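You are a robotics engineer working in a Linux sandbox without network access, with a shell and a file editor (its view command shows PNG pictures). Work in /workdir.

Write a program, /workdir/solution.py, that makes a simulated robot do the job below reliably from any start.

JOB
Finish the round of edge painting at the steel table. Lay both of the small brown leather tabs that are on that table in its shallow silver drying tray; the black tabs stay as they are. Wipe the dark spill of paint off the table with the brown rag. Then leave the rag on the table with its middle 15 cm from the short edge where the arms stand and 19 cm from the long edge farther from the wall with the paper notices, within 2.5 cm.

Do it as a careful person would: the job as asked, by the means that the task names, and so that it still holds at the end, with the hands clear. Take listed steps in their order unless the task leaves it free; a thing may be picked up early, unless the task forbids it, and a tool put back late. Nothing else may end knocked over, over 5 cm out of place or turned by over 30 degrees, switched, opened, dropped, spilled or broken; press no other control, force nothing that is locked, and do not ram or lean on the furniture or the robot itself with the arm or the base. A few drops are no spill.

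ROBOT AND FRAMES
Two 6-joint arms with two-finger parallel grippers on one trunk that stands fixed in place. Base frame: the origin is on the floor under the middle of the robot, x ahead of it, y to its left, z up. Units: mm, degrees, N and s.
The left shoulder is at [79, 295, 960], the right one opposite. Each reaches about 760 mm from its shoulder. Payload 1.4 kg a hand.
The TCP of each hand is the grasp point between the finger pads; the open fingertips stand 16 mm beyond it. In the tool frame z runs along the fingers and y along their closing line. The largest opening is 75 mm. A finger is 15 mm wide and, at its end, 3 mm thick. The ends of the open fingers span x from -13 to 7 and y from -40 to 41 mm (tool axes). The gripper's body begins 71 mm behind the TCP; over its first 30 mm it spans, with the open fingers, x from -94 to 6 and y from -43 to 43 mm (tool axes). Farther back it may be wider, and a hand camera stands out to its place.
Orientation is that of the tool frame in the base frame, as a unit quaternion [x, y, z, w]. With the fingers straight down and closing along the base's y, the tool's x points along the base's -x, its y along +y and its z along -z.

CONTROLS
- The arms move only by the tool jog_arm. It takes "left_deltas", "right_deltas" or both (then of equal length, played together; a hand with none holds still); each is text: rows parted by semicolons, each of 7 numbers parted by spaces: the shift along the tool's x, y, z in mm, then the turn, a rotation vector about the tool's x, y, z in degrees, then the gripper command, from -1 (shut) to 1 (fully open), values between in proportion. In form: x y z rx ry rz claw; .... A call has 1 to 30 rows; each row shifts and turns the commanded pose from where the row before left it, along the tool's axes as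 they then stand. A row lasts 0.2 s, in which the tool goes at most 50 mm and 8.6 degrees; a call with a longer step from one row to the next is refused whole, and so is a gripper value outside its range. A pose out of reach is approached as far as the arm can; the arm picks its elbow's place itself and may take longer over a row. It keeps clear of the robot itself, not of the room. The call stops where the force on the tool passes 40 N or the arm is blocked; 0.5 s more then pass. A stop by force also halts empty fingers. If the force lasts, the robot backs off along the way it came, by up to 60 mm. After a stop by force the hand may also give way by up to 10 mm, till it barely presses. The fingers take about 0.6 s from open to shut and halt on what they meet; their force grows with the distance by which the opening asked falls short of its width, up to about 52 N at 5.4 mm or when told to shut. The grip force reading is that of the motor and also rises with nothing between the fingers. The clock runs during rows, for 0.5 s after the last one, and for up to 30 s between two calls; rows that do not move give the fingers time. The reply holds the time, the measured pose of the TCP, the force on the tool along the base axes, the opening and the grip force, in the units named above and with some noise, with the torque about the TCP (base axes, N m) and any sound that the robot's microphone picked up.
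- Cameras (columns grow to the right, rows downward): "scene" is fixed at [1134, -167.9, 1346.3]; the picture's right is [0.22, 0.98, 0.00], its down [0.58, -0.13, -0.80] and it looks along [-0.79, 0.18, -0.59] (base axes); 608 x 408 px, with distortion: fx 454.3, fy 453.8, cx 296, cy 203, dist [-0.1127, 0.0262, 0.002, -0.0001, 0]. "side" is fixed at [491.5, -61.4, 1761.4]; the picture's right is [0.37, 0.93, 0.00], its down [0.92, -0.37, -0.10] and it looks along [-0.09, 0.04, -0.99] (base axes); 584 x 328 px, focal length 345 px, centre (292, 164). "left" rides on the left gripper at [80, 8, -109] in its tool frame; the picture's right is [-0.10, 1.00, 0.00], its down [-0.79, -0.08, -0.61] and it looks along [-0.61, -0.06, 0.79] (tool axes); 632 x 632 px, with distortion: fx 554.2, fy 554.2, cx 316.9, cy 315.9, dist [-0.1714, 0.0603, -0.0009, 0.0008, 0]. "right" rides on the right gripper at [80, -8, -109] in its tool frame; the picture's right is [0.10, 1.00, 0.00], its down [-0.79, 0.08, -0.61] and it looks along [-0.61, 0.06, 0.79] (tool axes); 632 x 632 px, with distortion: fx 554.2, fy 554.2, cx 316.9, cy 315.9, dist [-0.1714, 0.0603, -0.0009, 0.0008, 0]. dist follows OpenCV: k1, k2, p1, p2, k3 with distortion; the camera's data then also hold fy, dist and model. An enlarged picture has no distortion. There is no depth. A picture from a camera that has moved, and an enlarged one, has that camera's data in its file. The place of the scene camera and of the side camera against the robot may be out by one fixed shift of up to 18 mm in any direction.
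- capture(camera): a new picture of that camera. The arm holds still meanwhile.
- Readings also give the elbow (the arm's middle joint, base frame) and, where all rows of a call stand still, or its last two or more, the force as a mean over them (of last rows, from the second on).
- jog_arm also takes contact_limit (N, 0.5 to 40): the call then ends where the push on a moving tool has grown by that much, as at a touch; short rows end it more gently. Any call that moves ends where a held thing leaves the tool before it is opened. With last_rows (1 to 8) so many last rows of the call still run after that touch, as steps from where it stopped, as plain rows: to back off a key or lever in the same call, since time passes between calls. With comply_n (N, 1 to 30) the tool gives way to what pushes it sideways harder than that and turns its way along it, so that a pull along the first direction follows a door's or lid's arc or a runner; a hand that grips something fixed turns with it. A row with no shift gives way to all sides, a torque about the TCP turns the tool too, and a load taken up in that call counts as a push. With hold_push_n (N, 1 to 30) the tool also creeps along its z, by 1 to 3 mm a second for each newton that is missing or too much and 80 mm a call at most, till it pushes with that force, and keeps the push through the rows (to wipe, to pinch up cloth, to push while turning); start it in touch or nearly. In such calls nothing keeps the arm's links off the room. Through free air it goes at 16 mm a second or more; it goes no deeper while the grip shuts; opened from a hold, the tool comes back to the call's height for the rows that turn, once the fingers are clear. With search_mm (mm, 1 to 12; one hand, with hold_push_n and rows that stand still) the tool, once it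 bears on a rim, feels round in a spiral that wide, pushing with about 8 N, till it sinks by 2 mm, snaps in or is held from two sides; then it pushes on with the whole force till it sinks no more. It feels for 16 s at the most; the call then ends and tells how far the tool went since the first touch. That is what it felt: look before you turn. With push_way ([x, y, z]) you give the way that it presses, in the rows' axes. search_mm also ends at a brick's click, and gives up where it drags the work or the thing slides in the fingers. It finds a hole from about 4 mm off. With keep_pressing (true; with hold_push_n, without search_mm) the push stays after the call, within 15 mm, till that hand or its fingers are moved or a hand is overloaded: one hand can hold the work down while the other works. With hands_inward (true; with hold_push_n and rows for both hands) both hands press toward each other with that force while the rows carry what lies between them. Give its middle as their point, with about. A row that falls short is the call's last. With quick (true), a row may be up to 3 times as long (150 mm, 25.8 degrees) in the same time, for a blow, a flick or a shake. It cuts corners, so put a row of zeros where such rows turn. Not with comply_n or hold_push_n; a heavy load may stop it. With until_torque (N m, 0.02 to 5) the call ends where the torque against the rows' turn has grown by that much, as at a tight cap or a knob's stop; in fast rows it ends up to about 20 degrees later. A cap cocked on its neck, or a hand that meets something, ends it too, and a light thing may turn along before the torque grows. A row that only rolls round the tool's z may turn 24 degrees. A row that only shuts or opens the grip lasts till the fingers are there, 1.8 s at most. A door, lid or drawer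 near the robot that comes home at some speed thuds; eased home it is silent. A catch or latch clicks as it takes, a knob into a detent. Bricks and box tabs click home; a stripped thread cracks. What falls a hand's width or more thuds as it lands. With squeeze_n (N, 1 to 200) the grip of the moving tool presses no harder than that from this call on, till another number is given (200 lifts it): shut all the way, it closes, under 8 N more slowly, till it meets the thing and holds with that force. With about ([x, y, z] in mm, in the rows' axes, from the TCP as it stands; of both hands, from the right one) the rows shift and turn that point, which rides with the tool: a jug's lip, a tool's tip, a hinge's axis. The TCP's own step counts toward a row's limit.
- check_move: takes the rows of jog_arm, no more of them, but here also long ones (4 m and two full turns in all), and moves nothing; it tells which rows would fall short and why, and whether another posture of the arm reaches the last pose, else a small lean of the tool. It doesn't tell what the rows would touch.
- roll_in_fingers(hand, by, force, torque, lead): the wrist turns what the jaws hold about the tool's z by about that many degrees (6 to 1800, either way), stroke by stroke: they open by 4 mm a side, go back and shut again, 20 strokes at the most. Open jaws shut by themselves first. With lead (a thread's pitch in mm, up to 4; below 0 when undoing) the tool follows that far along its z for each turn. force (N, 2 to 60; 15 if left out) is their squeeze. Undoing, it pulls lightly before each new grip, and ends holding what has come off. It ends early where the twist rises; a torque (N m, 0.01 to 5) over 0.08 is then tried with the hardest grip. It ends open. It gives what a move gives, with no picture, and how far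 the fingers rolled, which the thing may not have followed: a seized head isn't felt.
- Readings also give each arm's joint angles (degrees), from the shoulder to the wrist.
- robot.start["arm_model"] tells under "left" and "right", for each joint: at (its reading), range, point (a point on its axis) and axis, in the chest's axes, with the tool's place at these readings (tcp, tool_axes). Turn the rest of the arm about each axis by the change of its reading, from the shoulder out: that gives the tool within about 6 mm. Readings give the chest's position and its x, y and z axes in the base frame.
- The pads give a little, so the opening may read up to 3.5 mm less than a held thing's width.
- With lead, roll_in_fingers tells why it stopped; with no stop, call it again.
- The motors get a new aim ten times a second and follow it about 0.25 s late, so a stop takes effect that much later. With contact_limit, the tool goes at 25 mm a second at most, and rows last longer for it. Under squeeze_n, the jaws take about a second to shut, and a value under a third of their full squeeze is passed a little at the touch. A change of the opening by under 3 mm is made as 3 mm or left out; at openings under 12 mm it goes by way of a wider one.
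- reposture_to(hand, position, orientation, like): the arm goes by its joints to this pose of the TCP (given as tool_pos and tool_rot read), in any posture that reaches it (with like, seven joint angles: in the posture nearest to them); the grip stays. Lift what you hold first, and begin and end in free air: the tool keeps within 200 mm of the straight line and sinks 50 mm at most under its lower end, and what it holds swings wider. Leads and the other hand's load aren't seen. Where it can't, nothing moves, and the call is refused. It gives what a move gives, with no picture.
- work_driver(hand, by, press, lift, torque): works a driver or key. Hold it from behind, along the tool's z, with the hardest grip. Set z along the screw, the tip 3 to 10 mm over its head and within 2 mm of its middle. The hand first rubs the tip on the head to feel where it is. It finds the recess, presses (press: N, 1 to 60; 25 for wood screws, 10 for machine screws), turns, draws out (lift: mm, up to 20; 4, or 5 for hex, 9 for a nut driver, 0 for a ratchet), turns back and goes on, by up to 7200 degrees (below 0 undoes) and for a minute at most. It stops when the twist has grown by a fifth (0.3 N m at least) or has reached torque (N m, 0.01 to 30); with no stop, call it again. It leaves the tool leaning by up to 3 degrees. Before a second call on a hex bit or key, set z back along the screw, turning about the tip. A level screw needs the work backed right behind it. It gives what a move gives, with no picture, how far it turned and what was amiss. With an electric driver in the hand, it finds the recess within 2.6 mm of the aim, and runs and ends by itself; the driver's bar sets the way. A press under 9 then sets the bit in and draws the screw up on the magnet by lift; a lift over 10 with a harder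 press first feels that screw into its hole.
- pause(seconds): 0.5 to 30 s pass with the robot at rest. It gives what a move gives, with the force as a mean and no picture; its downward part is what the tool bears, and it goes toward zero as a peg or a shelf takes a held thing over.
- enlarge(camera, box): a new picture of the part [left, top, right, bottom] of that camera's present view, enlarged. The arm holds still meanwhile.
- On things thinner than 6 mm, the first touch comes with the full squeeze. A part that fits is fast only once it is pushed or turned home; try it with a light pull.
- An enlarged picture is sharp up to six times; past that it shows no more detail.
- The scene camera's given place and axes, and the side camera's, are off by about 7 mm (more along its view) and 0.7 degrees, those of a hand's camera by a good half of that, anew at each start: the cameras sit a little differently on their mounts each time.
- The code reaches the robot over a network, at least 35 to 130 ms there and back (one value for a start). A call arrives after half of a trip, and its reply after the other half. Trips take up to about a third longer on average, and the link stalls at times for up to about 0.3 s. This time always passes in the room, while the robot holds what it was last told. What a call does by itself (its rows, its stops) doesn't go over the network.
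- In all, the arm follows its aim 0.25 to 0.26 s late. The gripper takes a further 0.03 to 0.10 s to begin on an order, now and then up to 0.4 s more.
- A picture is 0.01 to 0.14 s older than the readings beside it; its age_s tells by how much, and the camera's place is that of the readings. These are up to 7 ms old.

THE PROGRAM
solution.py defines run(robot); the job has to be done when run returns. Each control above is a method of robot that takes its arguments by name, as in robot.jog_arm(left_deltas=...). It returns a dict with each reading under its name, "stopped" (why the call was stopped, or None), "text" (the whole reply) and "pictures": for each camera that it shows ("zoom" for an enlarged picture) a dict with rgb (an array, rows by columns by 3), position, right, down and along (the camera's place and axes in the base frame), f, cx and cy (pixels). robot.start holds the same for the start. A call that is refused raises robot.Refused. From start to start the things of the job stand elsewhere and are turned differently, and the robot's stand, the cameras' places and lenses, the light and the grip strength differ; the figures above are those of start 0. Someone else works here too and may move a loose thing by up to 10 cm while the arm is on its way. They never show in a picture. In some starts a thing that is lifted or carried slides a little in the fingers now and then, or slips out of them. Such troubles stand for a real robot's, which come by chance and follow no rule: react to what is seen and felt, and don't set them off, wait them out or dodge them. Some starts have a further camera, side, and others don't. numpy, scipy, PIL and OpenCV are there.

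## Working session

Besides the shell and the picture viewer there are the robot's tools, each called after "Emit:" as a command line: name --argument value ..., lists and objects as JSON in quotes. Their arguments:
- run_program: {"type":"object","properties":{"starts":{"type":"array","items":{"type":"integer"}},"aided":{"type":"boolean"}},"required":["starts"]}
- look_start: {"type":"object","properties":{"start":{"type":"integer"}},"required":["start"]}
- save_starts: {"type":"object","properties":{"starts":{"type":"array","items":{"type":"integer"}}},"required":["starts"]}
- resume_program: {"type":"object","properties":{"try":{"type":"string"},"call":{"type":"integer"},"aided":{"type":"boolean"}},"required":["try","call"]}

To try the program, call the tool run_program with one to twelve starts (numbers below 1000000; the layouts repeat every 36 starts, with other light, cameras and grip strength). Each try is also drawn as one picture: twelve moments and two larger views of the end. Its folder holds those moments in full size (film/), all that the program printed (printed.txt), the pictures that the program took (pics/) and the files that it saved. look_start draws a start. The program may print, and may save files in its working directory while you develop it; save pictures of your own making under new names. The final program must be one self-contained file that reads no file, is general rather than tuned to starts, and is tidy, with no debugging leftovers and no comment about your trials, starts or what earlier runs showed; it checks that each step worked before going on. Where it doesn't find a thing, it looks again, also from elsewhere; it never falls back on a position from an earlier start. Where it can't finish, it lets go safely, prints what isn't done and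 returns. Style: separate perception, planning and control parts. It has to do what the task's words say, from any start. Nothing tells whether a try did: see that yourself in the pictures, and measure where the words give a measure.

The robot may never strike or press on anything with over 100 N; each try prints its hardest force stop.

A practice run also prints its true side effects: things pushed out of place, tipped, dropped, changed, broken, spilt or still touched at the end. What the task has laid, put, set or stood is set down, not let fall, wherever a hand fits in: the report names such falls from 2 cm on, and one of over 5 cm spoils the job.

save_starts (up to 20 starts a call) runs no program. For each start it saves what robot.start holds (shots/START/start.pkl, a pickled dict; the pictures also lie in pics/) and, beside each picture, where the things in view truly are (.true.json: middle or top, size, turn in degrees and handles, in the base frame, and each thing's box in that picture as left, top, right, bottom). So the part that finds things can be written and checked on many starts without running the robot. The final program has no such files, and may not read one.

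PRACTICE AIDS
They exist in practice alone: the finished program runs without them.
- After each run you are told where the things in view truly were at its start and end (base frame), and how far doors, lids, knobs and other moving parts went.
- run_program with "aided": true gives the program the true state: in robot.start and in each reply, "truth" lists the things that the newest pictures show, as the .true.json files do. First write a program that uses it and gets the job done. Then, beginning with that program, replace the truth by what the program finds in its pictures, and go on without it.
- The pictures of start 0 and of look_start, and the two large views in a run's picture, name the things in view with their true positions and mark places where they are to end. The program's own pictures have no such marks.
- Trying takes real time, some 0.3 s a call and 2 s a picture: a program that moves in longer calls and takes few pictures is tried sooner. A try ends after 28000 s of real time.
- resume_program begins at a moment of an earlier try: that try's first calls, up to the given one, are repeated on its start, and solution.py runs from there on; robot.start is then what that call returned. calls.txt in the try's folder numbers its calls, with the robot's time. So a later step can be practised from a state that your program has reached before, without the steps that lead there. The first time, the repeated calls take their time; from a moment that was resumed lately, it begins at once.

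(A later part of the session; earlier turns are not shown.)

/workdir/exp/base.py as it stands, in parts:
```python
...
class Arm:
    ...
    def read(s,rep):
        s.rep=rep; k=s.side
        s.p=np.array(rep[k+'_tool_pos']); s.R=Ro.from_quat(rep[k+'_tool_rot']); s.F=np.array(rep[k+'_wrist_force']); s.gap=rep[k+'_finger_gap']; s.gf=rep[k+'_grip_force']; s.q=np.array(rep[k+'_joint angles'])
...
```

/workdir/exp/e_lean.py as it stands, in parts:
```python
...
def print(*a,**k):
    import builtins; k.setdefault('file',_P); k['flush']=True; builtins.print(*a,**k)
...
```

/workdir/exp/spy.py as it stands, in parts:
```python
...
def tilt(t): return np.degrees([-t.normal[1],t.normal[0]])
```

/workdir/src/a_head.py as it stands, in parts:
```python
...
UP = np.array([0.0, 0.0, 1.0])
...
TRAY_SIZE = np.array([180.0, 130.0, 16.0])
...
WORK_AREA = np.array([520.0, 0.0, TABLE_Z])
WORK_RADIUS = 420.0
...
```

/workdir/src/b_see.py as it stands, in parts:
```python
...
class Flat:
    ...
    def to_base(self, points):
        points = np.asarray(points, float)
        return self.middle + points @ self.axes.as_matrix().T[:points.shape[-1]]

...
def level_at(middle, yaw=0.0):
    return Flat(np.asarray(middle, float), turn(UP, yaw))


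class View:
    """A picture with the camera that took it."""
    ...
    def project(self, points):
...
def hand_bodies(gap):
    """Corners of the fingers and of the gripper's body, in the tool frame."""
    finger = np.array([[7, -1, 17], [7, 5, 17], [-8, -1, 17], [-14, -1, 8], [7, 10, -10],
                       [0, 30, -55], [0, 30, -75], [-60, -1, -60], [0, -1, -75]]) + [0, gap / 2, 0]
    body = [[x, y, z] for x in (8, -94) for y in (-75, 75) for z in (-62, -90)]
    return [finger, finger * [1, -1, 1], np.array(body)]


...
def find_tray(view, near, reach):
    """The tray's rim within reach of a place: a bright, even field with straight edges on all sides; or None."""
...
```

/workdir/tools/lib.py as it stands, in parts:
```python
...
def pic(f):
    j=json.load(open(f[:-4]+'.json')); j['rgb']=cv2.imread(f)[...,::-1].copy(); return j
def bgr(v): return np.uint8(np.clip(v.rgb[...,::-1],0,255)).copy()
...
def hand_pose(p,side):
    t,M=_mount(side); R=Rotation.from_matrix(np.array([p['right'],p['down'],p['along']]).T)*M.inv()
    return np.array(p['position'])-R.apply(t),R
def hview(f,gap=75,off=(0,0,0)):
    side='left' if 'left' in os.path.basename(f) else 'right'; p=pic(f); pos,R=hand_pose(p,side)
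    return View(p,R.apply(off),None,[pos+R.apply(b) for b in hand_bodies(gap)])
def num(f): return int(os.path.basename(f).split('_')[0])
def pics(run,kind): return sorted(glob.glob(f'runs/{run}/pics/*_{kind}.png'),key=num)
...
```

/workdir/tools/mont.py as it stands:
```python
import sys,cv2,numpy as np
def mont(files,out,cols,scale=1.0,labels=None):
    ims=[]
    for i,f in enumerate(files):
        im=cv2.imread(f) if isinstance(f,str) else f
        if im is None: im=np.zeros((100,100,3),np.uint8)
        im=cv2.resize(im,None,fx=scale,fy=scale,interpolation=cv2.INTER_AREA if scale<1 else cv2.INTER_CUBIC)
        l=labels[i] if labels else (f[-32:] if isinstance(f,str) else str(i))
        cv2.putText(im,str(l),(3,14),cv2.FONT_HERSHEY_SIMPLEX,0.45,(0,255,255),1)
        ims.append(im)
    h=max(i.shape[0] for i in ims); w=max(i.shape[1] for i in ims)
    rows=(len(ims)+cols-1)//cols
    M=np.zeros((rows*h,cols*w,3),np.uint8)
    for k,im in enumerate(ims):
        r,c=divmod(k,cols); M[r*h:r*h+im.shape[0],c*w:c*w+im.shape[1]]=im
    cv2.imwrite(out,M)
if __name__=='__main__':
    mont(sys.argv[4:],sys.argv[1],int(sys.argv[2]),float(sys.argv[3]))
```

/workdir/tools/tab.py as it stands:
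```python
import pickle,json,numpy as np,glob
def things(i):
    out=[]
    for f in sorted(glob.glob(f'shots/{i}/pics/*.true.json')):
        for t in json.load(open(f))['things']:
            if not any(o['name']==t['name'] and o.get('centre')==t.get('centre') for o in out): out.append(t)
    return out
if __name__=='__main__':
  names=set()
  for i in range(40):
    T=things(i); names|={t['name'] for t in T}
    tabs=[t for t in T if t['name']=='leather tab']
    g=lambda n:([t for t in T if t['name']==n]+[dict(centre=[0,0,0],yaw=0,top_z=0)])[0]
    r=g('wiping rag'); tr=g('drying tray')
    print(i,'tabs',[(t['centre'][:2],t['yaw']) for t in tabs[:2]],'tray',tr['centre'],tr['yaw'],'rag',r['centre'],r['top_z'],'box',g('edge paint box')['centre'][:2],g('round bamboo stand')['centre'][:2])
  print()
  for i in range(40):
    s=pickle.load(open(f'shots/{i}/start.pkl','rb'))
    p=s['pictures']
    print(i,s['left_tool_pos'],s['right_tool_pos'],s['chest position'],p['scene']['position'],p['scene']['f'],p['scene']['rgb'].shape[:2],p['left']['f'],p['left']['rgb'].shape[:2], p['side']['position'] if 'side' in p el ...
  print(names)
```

View /workdir/view/a.png

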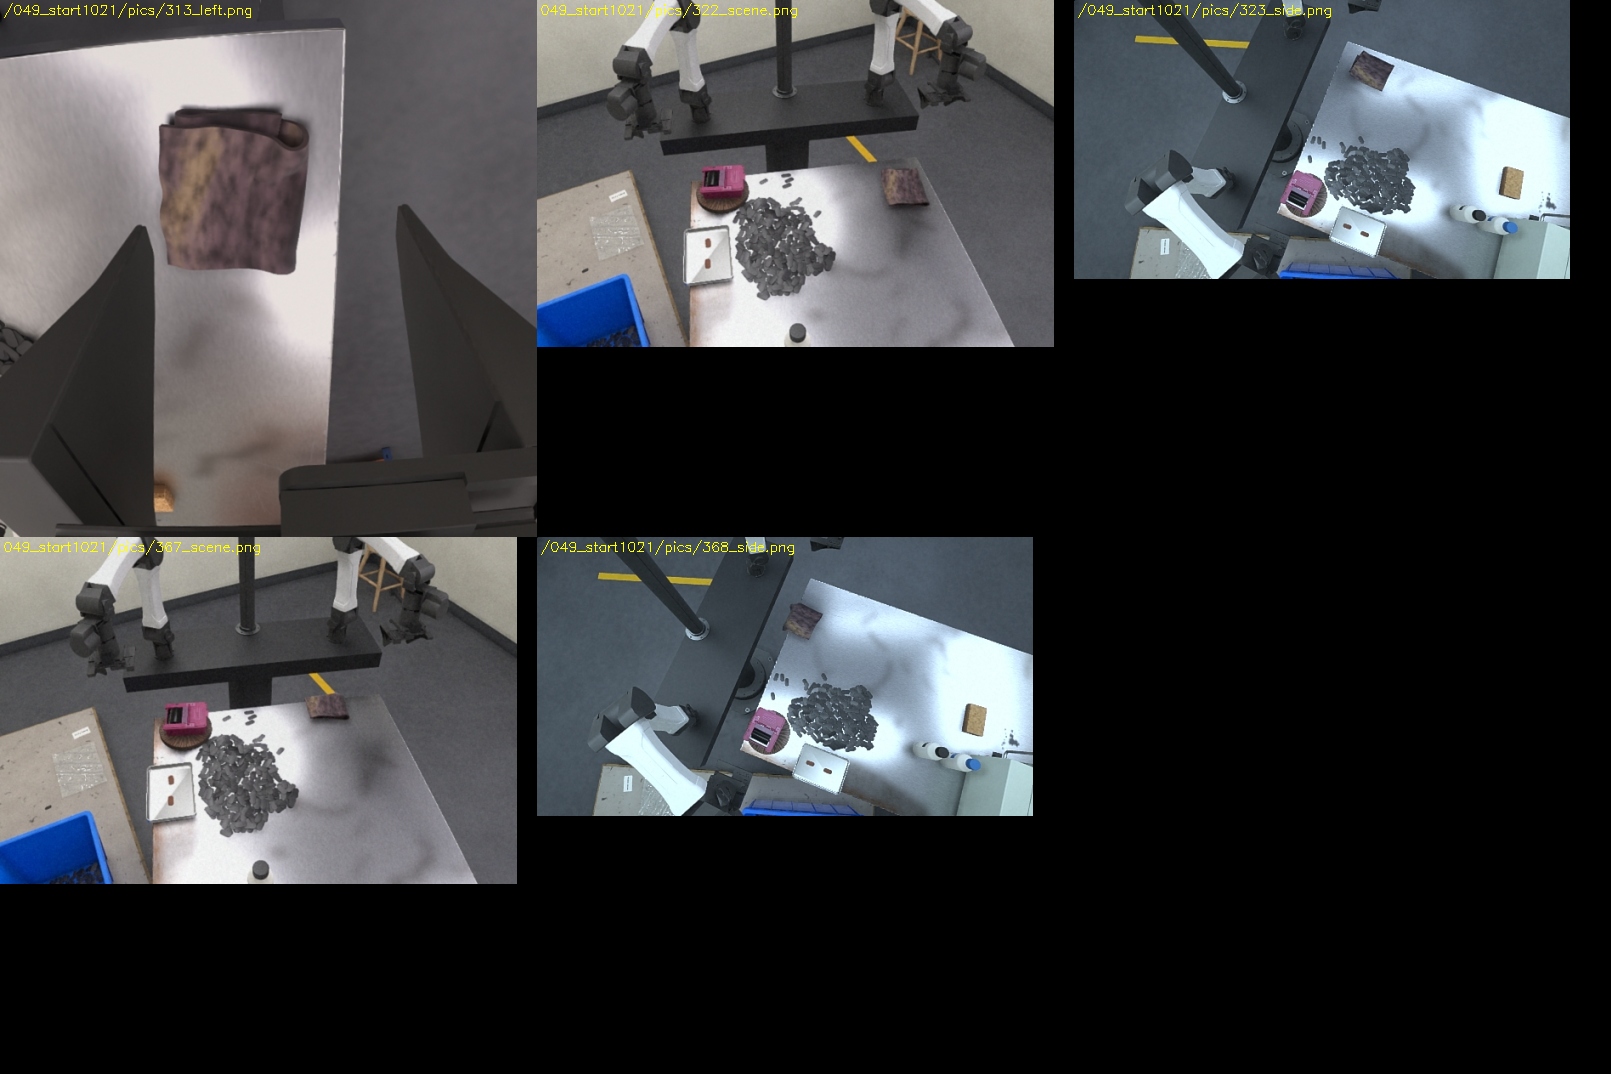

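```bash
cd /workdir && cat > /tmp/t1.py <<'EOF'
exec(open('tools/lib.py').read())
d='runs/049_start1013/pics/'
ims=[]
for n,hint in (('008_right.png',[627,-261]),('028_right.png',[618,-246]),('127_right.png',[668,-247]),('134_right.png',[665,-253])):
    v=hview(d+n); t=find_tray(v,hint,70); im=bgr(v)
    print(n,None if t is None else t.middle, pic(d+n)['position'],pic(d+n)['along'])
    if t is not None:
        c=t.to_base(np.array([[1,1],[1,-1],[-1,-1],[-1,1]])*TRAY_SIZE[:2]/2); cv2.polylines(im,[np.int32(v.project(c))],True,(0,0,255),1)
    ims.append(im)
for n in ('002_scene.png','032_side.png'):
    v=View(pic(d+n)); t=find_tray(v,WORK_AREA,WORK_RADIUS); im=bgr(v)
    print(n,None if t is None else t.middle)
    if t is not None:
        c=t.to_base(np.array([[1,1],[1,-1],[-1,-1],[-1,1]])*TRAY_SIZE[:2]/2); cv2.polylines(im,[np.int32(v.project(c))],True,(0,0,255),1)
    ims.append(im)
mont(ims,'view/a.png',3,0.8)
EOF
python3 /tmp/t1.py; head -22 runs/049_start1013/trace.txt | cut -c1-170
```

```text
008_right.png [ 617.98 -246.02  766.  ] [425.0, -278.9, 1022.9] [0.7577, 0.107, -0.6438]
028_right.png None [456.3, -269.9, 1026.9] [0.8117, 0.1617, -0.5612]
127_right.png None [436.8, -271.9, 995.7] [0.8491, 0.1549, -0.5051]
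134_right.png None [433.8, -276.0, 994.6] [0.8437, 0.1474, -0.5163]
002_scene.png [ 626.98 -261.02  766.  ]
032_side.png None
[  0    0.0] let_go None left tip [341.2 199.6 924.4] lag [0. 0. 0.] gap 75.0 lean 0
[  1    2.2] let_go None right tip [327.  -73.3 926.1] lag [0. 0. 0.] gap 75.0 lean 1
[  2    2.2] find_tray -> Flat([ 627. -261.  766.] yaw 0 tilt [0. 0.])
[  6    7.8] travel True right tip [ 528.9 -265.4  917.2] lag [ 1.5  0.5 -2. ] gap 75.0 lean 12
[  7    7.8] find_tray -> Flat([ 618. -246.  766.] yaw 0 tilt [0. 0.])
[  7    7.8] tabs_in_tray [] box (array([ 402.5, -186.7,  750. ]), 14304)
[  9    9.8] travel True right tip [ 578.2 -250.7  823.1] lag [ 4.8 -0.4  7. ] gap 44.9 lean 19
[ 10    9.8] measure_camera_offset -> [0.6 0.1 2.7]
[ 13   14.0] travel True right tip [354.  -27.4 936. ] lag [ 2.1 -1.   4.1] gap 75.0 lean 1
[ 17   15.9] travel True right tip [425.7   3.1 839.7] lag [-1.8  1.   4. ] gap 75.0 lean 7
[ 19   15.9] fit_tab -> Flat([427.3   4.9 757.3] yaw 88 tilt [-3.9 -2.1])
[ 21   15.9] fit_tab -> Flat([420.6   1.3 757.2] yaw 88 tilt [ 0. -0.])
[ 24   19.7] travel True right tip [ 568.9 -248.8  936.2] lag [31.8  2.1 10.7] gap 75.0 lean 15
[ 25   19.7] find_tray -> Flat([ 668.9 -247.7  766. ] yaw -3 tilt [0. 0.])
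[ 25   19.7] tabs_in_tray [] box (array([ 402.5, -186.7,  750. ]), 14304)
[ 27   22.7] travel True right tip [406.9 -10.8 943.4] lag [15.2 11.9  4.2] gap 75.0 lean 5
[ 28   22.7] find_tray -> Flat([ 626.9 -259.7  766. ] yaw 0 tilt [0. 0.])
[ 29   22.7] find_tray -> None
[ 31   25.4] travel True right tip [ 378.1 -197.3  959.1] lag [ 2.4 -1.6 -2.9] gap 75.0 lean 1
[ 32   25.4] survey (array([ 376.9, -170.6,  750. ]), 11728)
[ 33   25.4] choose_pinch Pinch(yaw 0 spot [0. 0.] gap 22.0 m 2.9 lean 0)
[ 36   28.5] fit_tab -> Flat([418.8   3.2 757.7] yaw 88 tilt [-0.  -0.5])
```

View /workdir/view/a.png

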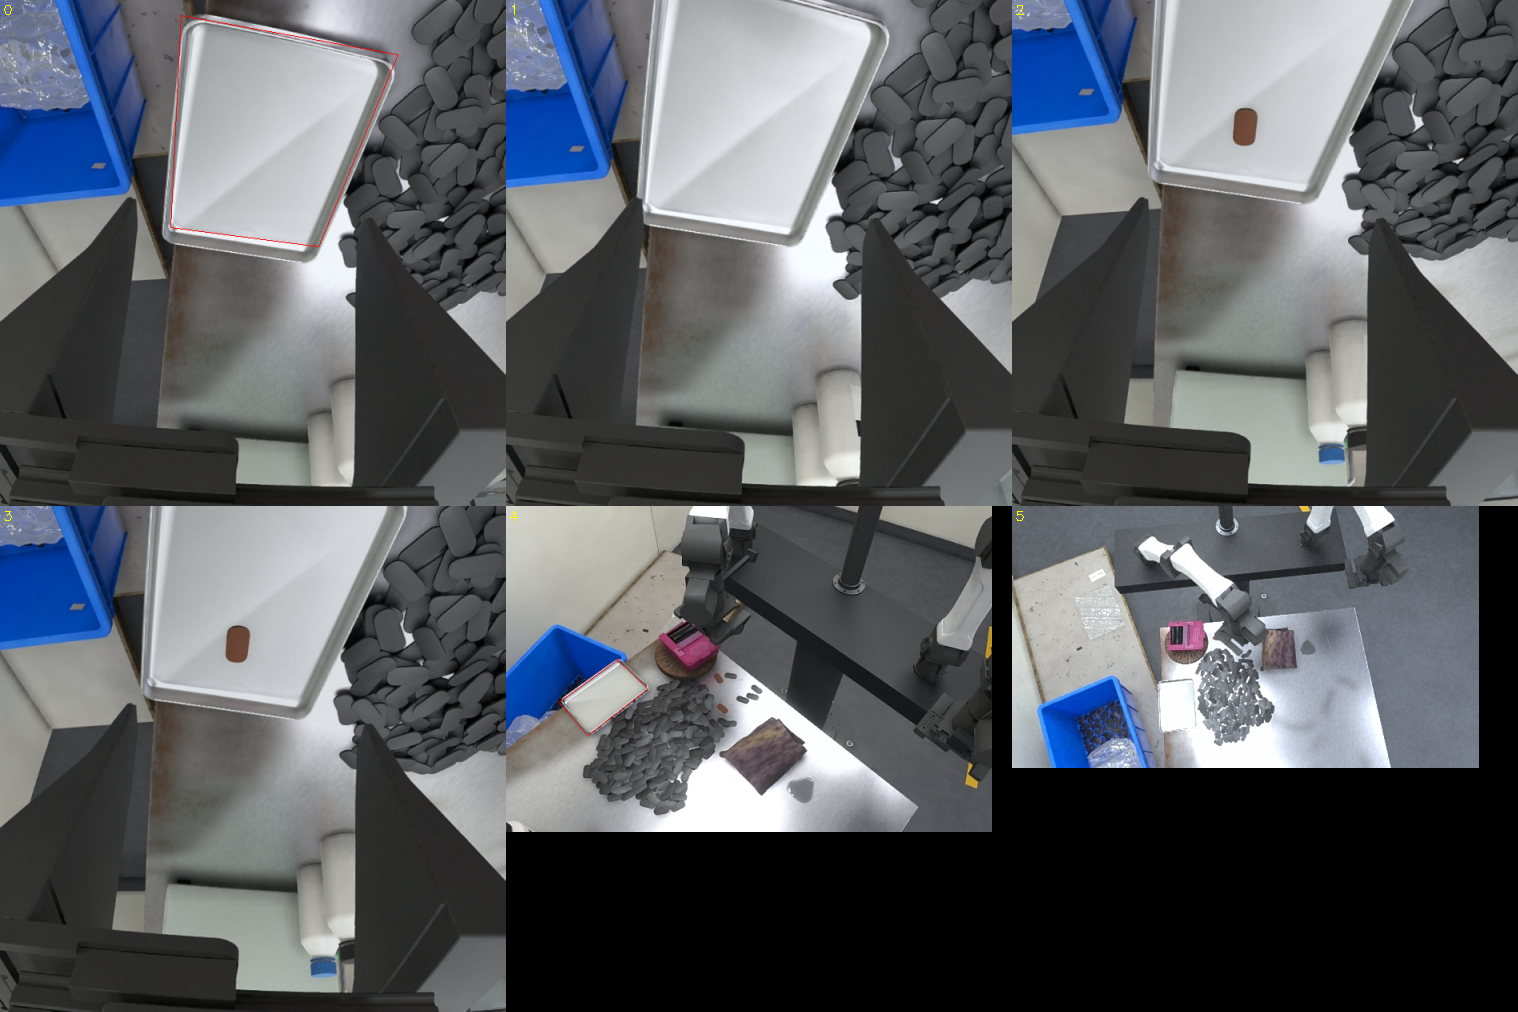

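```bash
cd /workdir && cat > /tmp/t2.py <<'EOF'
exec(open('tools/lib.py').read())
d='runs/049_start1013/pics/'
ims=[]
true=level_at([600,-245,766])
n0=np.array([np.radians(-3.9),np.radians(-2.1),1]); tilt=Rotation.align_vectors([UP],[n0/np.linalg.norm(n0)])[0]
def righted(f):
    p=pic(f); pos,R=hand_pose(p,'right')
    r={a:tilt.apply(p[a]) for a in ('right','down','along')}; r['position']=pos+tilt.apply(p['position']-pos)
    return View({**p,**r},(tilt*R).apply([0.6,0.1,2.7]),None,[pos+(tilt*R).apply(b) for b in hand_bodies(75)])
fs=[f for f in pics('049_start1013','right') if num(f) in (8,28,127,134) or 155<num(f)<166]
print(fs)
for f in fs[:6]:
    v=hview(f); w=righted(f); im=bgr(v); p=pic(f)
    c=true.to_base(np.array([[1,1],[1,-1],[-1,-1],[-1,1]])*TRAY_SIZE[:2]/2)
    cv2.polylines(im,[np.int32(v.project(c))],True,(0,0,255),1); cv2.polylines(im,[np.int32(w.project(c))],True,(0,255,0),1)
    t=find_tray(w,[618,-246],70)
    if t is not None: cv2.polylines(im,[np.int32(w.project(t.to_base(np.array([[1,1],[1,-1],[-1,-1],[-1,1]])*TRAY_SIZE[:2]/2)))],True,(255,0,0),1)
    print(f,p['age_s'],p['position'],p['along'],None if t is None else t.middle)
    ims.append(im)
mont(ims,'view/a.png',3,0.8)
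EOF
python3 /tmp/t2.py; sed -n 20,30p runs/049_start1013/calls.txt; grep -h "travel True right" runs/049_start10*/trace.txt runs/036*/trace.txt | sed -E 's/.*lag \[([^]]*)\].*/\1/' | awk '{d=sqrt($1*$1+$2*$2); b=int(d/5)*5; c[b]++} END{for(k in c) print k, c[k]}' | sort -n
```

```text
['runs/049_start1013/pics/008_right.png', 'runs/049_start1013/pics/028_right.png', 'runs/049_start1013/pics/127_right.png', 'runs/049_start1013/pics/134_right.png', 'runs/049_start1013/pics/159_right.png', 'runs/049_start1013/pics/164_right.png']
runs/049_start1013/pics/008_right.png 0.03 [425.0, -278.9, 1022.9] [0.7577, 0.107, -0.6438] [ 602.53 -254.22  766.  ]
runs/049_start1013/pics/028_right.png 0.026 [456.3, -269.9, 1026.9] [0.8117, 0.1617, -0.5612] [ 668.96 -247.69  766.  ]
runs/049_start1013/pics/127_right.png 0.037 [436.8, -271.9, 995.7] [0.8491, 0.1549, -0.5051] None
runs/049_start1013/pics/134_right.png 0.036 [433.8, -276.0, 994.6] [0.8437, 0.1474, -0.5163] None
runs/049_start1013/pics/159_right.png 0.029 [415.7, -268.9, 1037.6] [0.7343, 0.167, -0.658] [ 598.98 -253.02  766.  ]
runs/049_start1013/pics/164_right.png 0.033 [450.2, -274.0, 1018.0] [0.7957, 0.1566, -0.5852] None
20 16.4 s capture
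21 16.6 s enlarge
22 16.9 s check_move
23 16.9 s check_move
24 19.7 s jog_arm
25 19.8 s capture
26 20.2 s check_move
27 22.7 s jog_arm
28 22.8 s capture
29 23.1 s capture
30 23.4 s check_move
0 458
5 10
15 1
30 1
```

View /workdir/view/a.png

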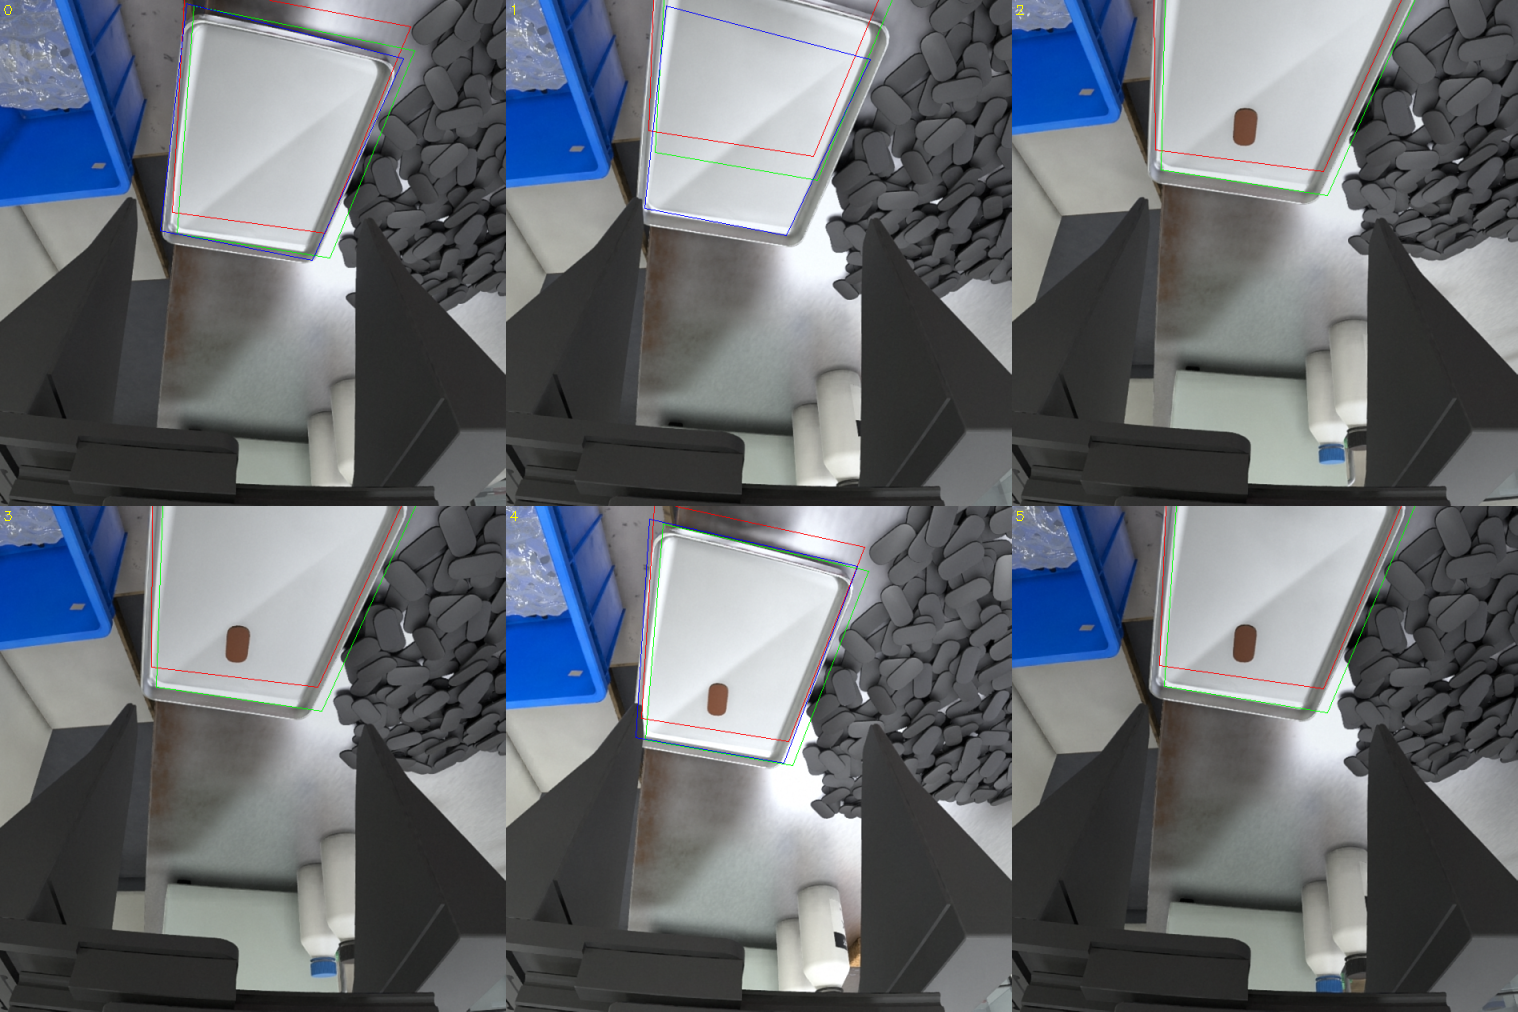

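```bash
cd /workdir && cat > solution.py <<'EOF'
import numpy as np
def run(robot):
    r = robot.start
    print(r["t"], r["right_tool_pos"], r["right_tool_rot"], r["right_joint angles"])
    for k in range(8):
        p = robot.capture(camera="right")["pictures"]["right"]
        print("pic", p["position"], p["along"], p["age_s"])
    for k in range(5):
        r = robot.pause(seconds=0.5)
        print(r["t"], r["right_tool_pos"], r["right_tool_rot"], r["right_joint angles"])
    p = robot.capture(camera="right")["pictures"]["right"]
    print("pic", p["position"], p["along"], p["age_s"])
EOF
```

```text
(no output)
```

Emit:
resume_program --try "runs/049_start1013" --call 24

```text
start 1013: the program ran to its end; ended at 26 s after 14 calls; force stops 0; side effects: none; picture: runs/050_start1013/film.png
truly, at the start (base frame, mm): leather tab middle [367.0, -85.0, 751.0], turned -106.0 degrees; drying tray middle [600.0, -245.0, 758.0], turned 0.0 degrees; leather tab middle [422.0, -15.0, 751.0], turned -90.0 degrees; wiping rag middle [436.0, 143.0, 760.0], its own corners [[357.0, 187.0, 759.0], [362.0, 91.0, 762.0], [510.0, 70.0, 757.0], [502.0, 163.0, 760.0]], 39% lying open; pink paint box flap middle [364.0, -152.0, 807.0], turned to -0.0 degrees (shut 0.0, open 115.0); leather tab middle [340.0, -68.0, 751.0], turned -58.0 degrees; edge paint box middle [360.0, -194.0, 788.0], turned -95.0 degrees; pink box roller middle [358.0, -224.0, 794.0], turned to 0.0 degrees (shut 0.0, open 360.0); leather tab middle [419.0, -96.0, 754.0], turned -45.0 degrees; leather tab middle [432.0, -76.0, 759.0], turned 2.0 degrees; leather tab middle [423.0, -82.0, 753.0], turned -13.0 degrees; leather tab middle [429.0, -78.0, 755.0], turned -7.0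 degrees; leather tab middle [425.0, -118.0, 755.0], turned -63.0 degrees; leather tab middle [324.0, 7.0, 751.0], turned -88.0 degrees; leather tab middle [426.0, -52.0, 754.0], turned 37.0 degrees; leather tab middle [370.0, 3.0, 751.0], turned -68.0 degrees
truly, at the end (base frame, mm): leather tab middle [367.0, -85.0, 751.0], turned -106.0 degrees; drying tray middle [600.0, -245.0, 758.0], turned 0.0 degrees; leather tab middle [422.0, -15.0, 751.0], turned -90.0 degrees; wiping rag middle [436.0, 143.0, 760.0], its own corners [[357.0, 187.0, 759.0], [362.0, 91.0, 762.0], [510.0, 70.0, 757.0], [502.0, 163.0, 760.0]], 39% lying open; leather tab middle [591.0, -157.0, 764.0], turned 36.0 degrees; leather tab middle [592.0, -163.0, 760.0], turned 22.0 degrees; leather tab middle [615.0, -165.0, 761.0], turned -21.0 degrees; leather tab middle [593.0, -158.0, 759.0], turned -10.0 degrees; leather tab middle [560.0, -157.0, 754.0], turned 63.0 degrees; leather tab middle [599.0, -161.0, 756.0], turned 21.0 degrees; leather tab middle [570.0, -156.0, 752.0], turned 8.0 degrees; leather tab middle [539.0, -155.0, 751.0], turned -28.0 degrees; leather tab middle [611.0, -162.0, 752.0], turned -7.0 degrees; leather tab middle [623.0, -155.0, 758.0], turned -54.0 degrees; leather tab middle [522.0, -143.0, 754.0], turned 49.0 degrees; leather tab middle [484.0, -164.0, 753.0], turned -30.0 degrees
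truly, parts that move: pink paint box flap turns from 0 (shut) to 115 (open) degrees: -0 at the start, -0 to -0 on the way, -0 at the end; pink box roller turns from 0 (shut) to 360 (open) degrees: 0 at the start, 0 to 0 on the way, 0 at the end
19.7 [564.9, -249.0, 951.8] [-0.052, 0.985, 0.02, 0.161] [5.3, 53.6, 0.0, 32.5, 75.4, 88.4, -0.5]
pic [ 456.3 -269.9 1027.2] [ 0.8124  0.1619 -0.5602] 0.016
pic [ 456.5 -269.9 1025.3] [ 0.8082  0.1614 -0.5662] 0.029
pic [ 456.6 -269.9 1024.9] [ 0.8074  0.1614 -0.5675] 0.042
pic [ 456.7 -269.9 1025.2] [ 0.8084  0.1614 -0.566 ] 0.045
pic [ 456.9 -269.9 1025.4] [ 0.8094  0.1615 -0.5646] 0.032
pic [ 456.9 -269.9 1025.4] [ 0.8094  0.1615 -0.5646] 0.045
pic [ 456.9 -269.9 1025.4] [ 0.8094  0.1615 -0.5646] 0.024
pic [ 456.9 -269.9 1025.3] [ 0.8093  0.1615 -0.5647] 0.018
21.4 [566.2, -248.9, 947.9] [-0.052, 0.986, 0.02, 0.158] [5.3, 54.3, 0.0, 32.0, 75.4, 88.4, -0.5]
22.4 [566.2, -248.9, 947.9] [-0.052, 0.986, 0.02, 0.158] [5.3, 54.3, 0.0, 32.0, 75.4, 88.4, -0.5]
23.5 [566.3, -248.9, 947.9] [-0.052, 0.986, 0.02, 0.159] [5.3, 54.3, 0.0, 32.0, 75.4, 88.4, -0.5]
24.6 [566.3, -248.9, 947.9] [-0.052, 0.986, 0.02, 0.159] [5.3, 54.3, 0.0, 31.9, 75.4, 88.4, -0.5]
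25.6 [566.4, -248.9, 947.9] [-0.052, 0.986, 0.02, 0.159] [5.3, 54.3, 0.0, 31.9, 75.4, 88.4, -0.5]
pic [ 457.9 -269.6 1026.5] [ 0.8142  0.1619 -0.5576] 0.027
```

```bash
cd /workdir && ls runs/050_start1013/pics | tail -8 | tr '\n' ' '; cat > /tmp/t3.py <<'EOF'
exec(open('tools/lib.py').read())
fs=['runs/049_start1013/pics/008_right.png','runs/049_start1013/pics/028_right.png',pics('050_start1013','right')[-1],'runs/049_start1013/pics/159_right.png']
true=level_at([600,-245,766]); ims=[]
for f in fs:
    v=hview(f); im=bgr(v); p=pic(f); print(f,p['position'],p['along'])
    c=true.to_base(np.array([[1,1],[1,-1],[-1,-1],[-1,1]])*TRAY_SIZE[:2]/2)
    cv2.polylines(im,[np.int32(v.project(c))],True,(0,0,255),1); ims.append(im)
for n in ('002_scene.png','031_scene.png'): ims.append(cv2.imread('runs/049_start1013/pics/'+n))
mont(ims,'view/a.png',3,0.8)
EOF
python3 /tmp/t3.py; ls runs/050_start1013/film
```

```text
034_right.json 034_right.png 035_right.json 035_right.png 036_right.json 036_right.png 043_right.json 043_right.png runs/049_start1013/pics/008_right.png [425.0, -278.9, 1022.9] [0.7577, 0.107, -0.6438]
runs/049_start1013/pics/028_right.png [456.3, -269.9, 1026.9] [0.8117, 0.1617, -0.5612]
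runs/050_start1013/pics/043_right.png [457.9, -269.6, 1026.5] [0.8142, 0.1619, -0.5576]
runs/049_start1013/pics/159_right.png [415.7, -268.9, 1037.6] [0.7343, 0.167, -0.658]
00_0s.png
01_0s.png
02_5s.png
03_5s.png
04_11s.png
05_11s.png
06_16s.png
07_16s.png
08_21s.png
09_21s.png
10_26s.png
11_26s.png
```

View /workdir/view/a.png

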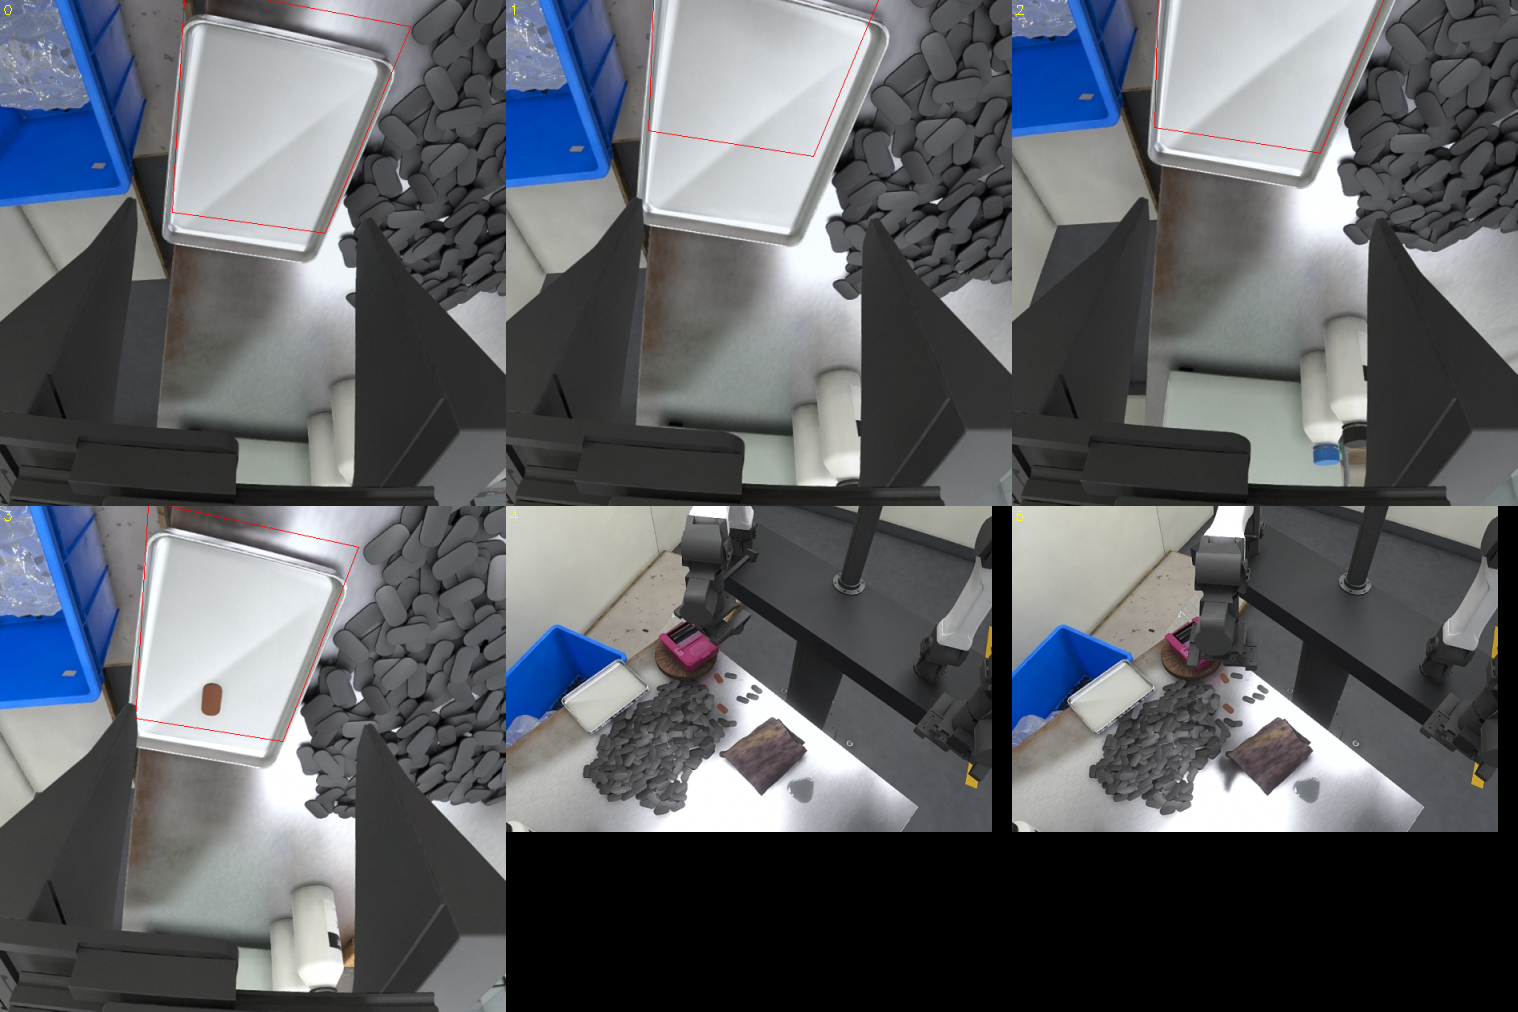

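```bash
cd /workdir && cat > /tmp/t4.py <<'EOF'
exec(open('tools/lib.py').read())
fs=[f for f in pics('050_start1013','right')]
print([num(f) for f in fs])
ref=cv2.imread(fs[-1],0)
def shift(f):
    im=cv2.imread(f,0); t=ref[150:290,330:440]
    r=cv2.matchTemplate(im,t,cv2.TM_CCOEFF_NORMED); _,m,_,l=cv2.minMaxLoc(r); return l[0]-330,l[1]-150,round(m,2)
print(shift('runs/049_start1013/pics/028_right.png'))
for f in fs[-9:]: print(num(f),shift(f),pic(f)['along'])
EOF
python3 /tmp/t4.py; tail -16 runs/050_start1013/calls.txt; grep -h "travel True" runs/0[2-4]*/trace.txt | sed -E 's/.*lag \[([^]]*)\].*/\1/' | awk '{d=sqrt($1*$1+$2*$2); b=int(d/2)*2; c[b]++} END{for(k in c) print k, c[k]}' | sort -n | tr '\n' ';'; grep -H "travel True" runs/0[2-4]*/trace.txt | awk -F'lag \\[' '{split($2,a," "); if (sqrt(a[1]*a[1]+a[2]*a[2])>9) print}' | cut -c1-150
```

```text
[29, 30, 31, 32, 33, 34, 35, 36, 43]
(-7, 72, 0.97)
29 (-7, 72, 0.96) [0.8124, 0.1619, -0.5602]
30 (-7, 73, 0.96) [0.8082, 0.1614, -0.5662]
31 (-6, 71, 0.97) [0.8074, 0.1614, -0.5675]
32 (-6, 66, 0.97) [0.8084, 0.1614, -0.566]
33 (-5, 54, 0.98) [0.8094, 0.1615, -0.5646]
34 (-4, 49, 0.98) [0.8094, 0.1615, -0.5646]
35 (-4, 41, 0.98) [0.8094, 0.1615, -0.5646]
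36 (-3, 37, 0.98) [0.8093, 0.1615, -0.5647]
43 (0, 0, 1.0) [0.8142, 0.1619, -0.5576]
23 16.9 s check_move
24 19.7 s jog_arm
25 19.7 s capture
26 19.8 s capture
27 19.9 s capture
28 20.0 s capture
29 20.1 s capture
30 20.2 s capture
31 20.2 s capture
32 20.3 s capture
33 21.4 s pause
34 22.4 s pause
35 23.5 s pause
36 24.6 s pause
37 25.6 s pause
38 25.7 s capture
0 907;2 869;4 187;6 13;8 2;12 3;14 1;16 3;18 8;20 1;22 6;24 2;26 4;28 1;30 1;40 3;44 1;46 1;48 1;50 4;52 3;54 2;58 1;runs/023_start7/trace.txt:[174  168.7] travel True right tip [320.4   1.5 943.6] lag [-44.6  17.1  11. ] gap 74.8 lean 17
runs/023_start7/trace.txt:[177  170.5] travel True right tip [380.4  18.4 869.6] lag [-21.8  12.7  32.5] gap 74.8 lean 18
runs/023_start7/trace.txt:[181  173.4] travel True right tip [383.6  18.  862.3] lag [-19.   12.7  25.4] gap 74.8 lean 17
runs/023_start7/trace.txt:[185  177.1] travel True right tip [ 462.5 -122.5  886.3] lag [-21.9  14.4  49.4] gap 74.8 lean 17
runs/023_start7/trace.txt:[188  179.5] travel True right tip [ 463.5 -121.5  889.2] lag [-21.4  15.8  52.2] gap 74.8 lean 17
runs/023_start7/trace.txt:[191  181.9] travel True right tip [308.5 -10.8 936.6] lag [-47.8  16.    4. ] gap 74.8 lean 17
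runs/023_start7/trace.txt:[194  183.9] travel True right tip [379.2  21.  870.8] lag [-22.3  14.7  33.8] gap 74.8 lean 18
runs/023_start7/trace.txt:[198  186.8] travel True right tip [382.8  19.7 862.6] lag [-19.3  13.8  25.6] gap 74.8 lean 17
runs/023_start7/trace.txt:[202  190.4] travel True right tip [ 463.  -137.7  888.4] lag [-24.1  15.   51.5] gap 74.8 lean 17
runs/023_start7/trace.txt:[205  192.8] travel True right tip [ 465.5 -137.6  890. ] lag [-22.   15.6  53. ] gap 74.8 lean 17
runs/023_start7/trace.txt:[209  195.8] travel True right tip [304.6 107.5 937.7] lag [-46.2  14.1   9.8] gap 74.8 lean 22
runs/023_start7/trace.txt:[213  198.3] travel True right tip [427.  -14.4 971. ] lag [-49.5  17.5  43. ] gap 74.8 lean 22
runs/023_start7/trace.txt:[216  200.7] travel True right tip [ 307.4 -142.3  943.8] lag [-42.7  15.5  11.2] gap 74.8 lean 17
runs/023_start7/trace.txt:[219  202.5] travel True right tip [ 304.8 -113.8  847.7] lag [-12.4  15.5  10.6] gap 74.8 lean 18
runs/023_start7/trace.txt:[223  205.2] travel True right tip [ 304.2 -115.8  844.1] lag [-13.5  14.1   7.1] gap 74.8 lean 18
runs/023_start7/trace.txt:[226  207.4] travel True right tip [370.3  11.4 863.3] lag [-19.1  13.8  26.2] gap 74.8 lean 18
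runs/023_start7/trace.txt:[230  210.4] travel True right tip [371.1  10.8 858.9] lag [-18.8  13.7  22. ] gap 74.8 lean 17
runs/023_start7/trace.txt:[237  213.7] travel True right tip [409.5  92.2 956.7] lag [-47.5  16.6  44. ] gap 74.8 lean 33
runs/023_start7/trace.txt:[240  216.3] travel True right tip [ 438.  -134.2  979.9] lag [-50.2  18.9  47.2] gap 74.8 lean 18
runs/023_start7/trace.txt:[243  218.7] travel True right tip [373.    4.4 866.7] lag [-21.1  12.6  29.8] gap 74.8 lean 17
runs/023_start7/trace.txt:[247  221.6] travel True right tip [375.4   5.2 862.3] lag [-19.3  13.9  25.4] gap 74.8 lean 17
runs/023_start7/trace.txt:[269  226.1] travel True right tip [291.3 195.9 905.7] lag [-39.9  11.8   3.8] gap 74.8 lean 35
runs/023_start7/trace.txt:[275  229.5] travel True right tip [532.6 -24.9 997.9] lag [-48.6  16.9  84.8] gap 74.8 lean 35
runs/023_start7/trace.txt:[278  232.8] travel True right tip [ 308.1 -266.4  947.2] lag [-38.2  16.2  14.5] gap 74.8 lean 18
runs/023_start7/trace.txt:[281  235.2] travel True right tip [ 289.4 -126.8  838.9] lag [-14.2  11.2   2. ] gap 74.8 lean 17
runs/023_start7/trace.txt:[285  238.0] travel True right tip [ 291.4 -125.6  839.9] lag [-12.8  12.9   3. ] gap 74.8 lean 17
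runs/023_start7/trace.txt:[289  240.9] travel True right tip [ 293.2 -103.1  841.3] lag [-14.9  12.7   4.2] gap 74.8 lean 18
runs/023_start7/trace.txt:[293  243.7] travel True right tip [ 294.2 -102.6  841.9] lag [-14.5  13.6   5. ] gap 74.8 lean 18
runs/023_start7/trace.txt:[299  247.2] travel True right tip [ 536.7 -137.7 1010.9] lag [-54.8  22.   89.3] gap 74.8 lean 30
runs/023_start7/trace.txt:[302  249.4] travel True right tip [ 436.7 -263.7  987.4] lag [-49.3  18.3  54.8] gap 74.8 lean 17
runs/023_start7/trace.txt:[307  251.3] travel True right tip [ 537.4 -262.8 1010.1] lag [-51.4  19.9  88.5] gap 74.8 lean 30
runs/023_start7/trace.txt:[310  254.2] travel True right tip [ 309.4 -391.9  951.7] lag [-39.2  14.9  19. ] gap 74.8 lean 18
runs/023_start7/trace.txt:[313  256.1] travel True right tip [ 439.2 -391.6  994.2] lag [-48.3  18.7  61.5] gap 74.8 lean 18
runs/023_start7/trace.txt:[318  258.1] travel True right tip [ 539.7 -384.6 1016.1] lag [-50.6  20.6  94.5] gap 74.8 lean 30
runs/027_start5/trace.txt:[572  552.4] travel True right tip [ 498.6 -414.5  932.6] lag [14.8 -3.9  0.6] gap 75.0 lean 5
runs/027_start5/trace.txt:[719  659.3] travel True right tip [ 499.4 -415.7  936.6] lag [15.5 -5.   4.6] gap 75.0 lean 5
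runs/027_start5/trace.txt:[876  775.1] travel True right tip [ 504.2 -415.9  936.2] lag [20.1 -5.2  4.2] gap 75.0 lean 6
runs/027_start7/trace.txt:[691  509.6] travel True left tip [412.5 171.1 960.7] lag [ 8.4 -5.  -1.8] gap 75.0 lean 2
runs/027_start7/trace.txt:[780  620.2] travel True left tip [ 358.4  373.6 1002.4] lag [16.6  2.7 -6.6] gap 75.0 lean 3
runs/028_start7/trace.txt:[  7    7.9] travel True left tip [407.6  47.  931.1] lag [ 15.8 -10.1  -0.9] gap 75.0 lean 5
runs/029_start7/trace.txt:[  7    7.7] travel True left tip [405.7  48.3 930.5] lag [14.  -8.8 -1.5] gap 75.0 lean 5
runs/030_start5/trace.txt:[ 24   22.0] travel True right tip [400.6 -13.7 943. ] lag [9.6 8.7 3.4] gap 75.0 lean 3
runs/030_start5/trace.txt:[115  106.7] travel True right tip [ 504.6 -419.   931. ] lag [20.5 -8.4 -1. ] gap 75.0 lean 6
runs/030_start7/trace.txt:[284  295.6] travel True left tip [ 353.8  367.  1001.4] lag [13.   2.1 -7.6] gap 75.0 lean 2
runs/049_start1013/trace.txt:[ 24   19.7] travel True right tip [ 568.9 -248.8  936.2] lag [31.8  2.1 10.7] gap 75.0 lean 15
runs/049_start1013/trace.txt:[ 27   22.7] travel True right tip [406.9 -10.8 943.4] lag [15.2 11.9  4.2] gap 75.0 lean 5
runs/049_start1015/trace.txt:[321  301.4] travel True left tip [ 353.1  368.7 1002.3] lag [13.3  3.1 -6.7] gap 74.9 lean 2
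```

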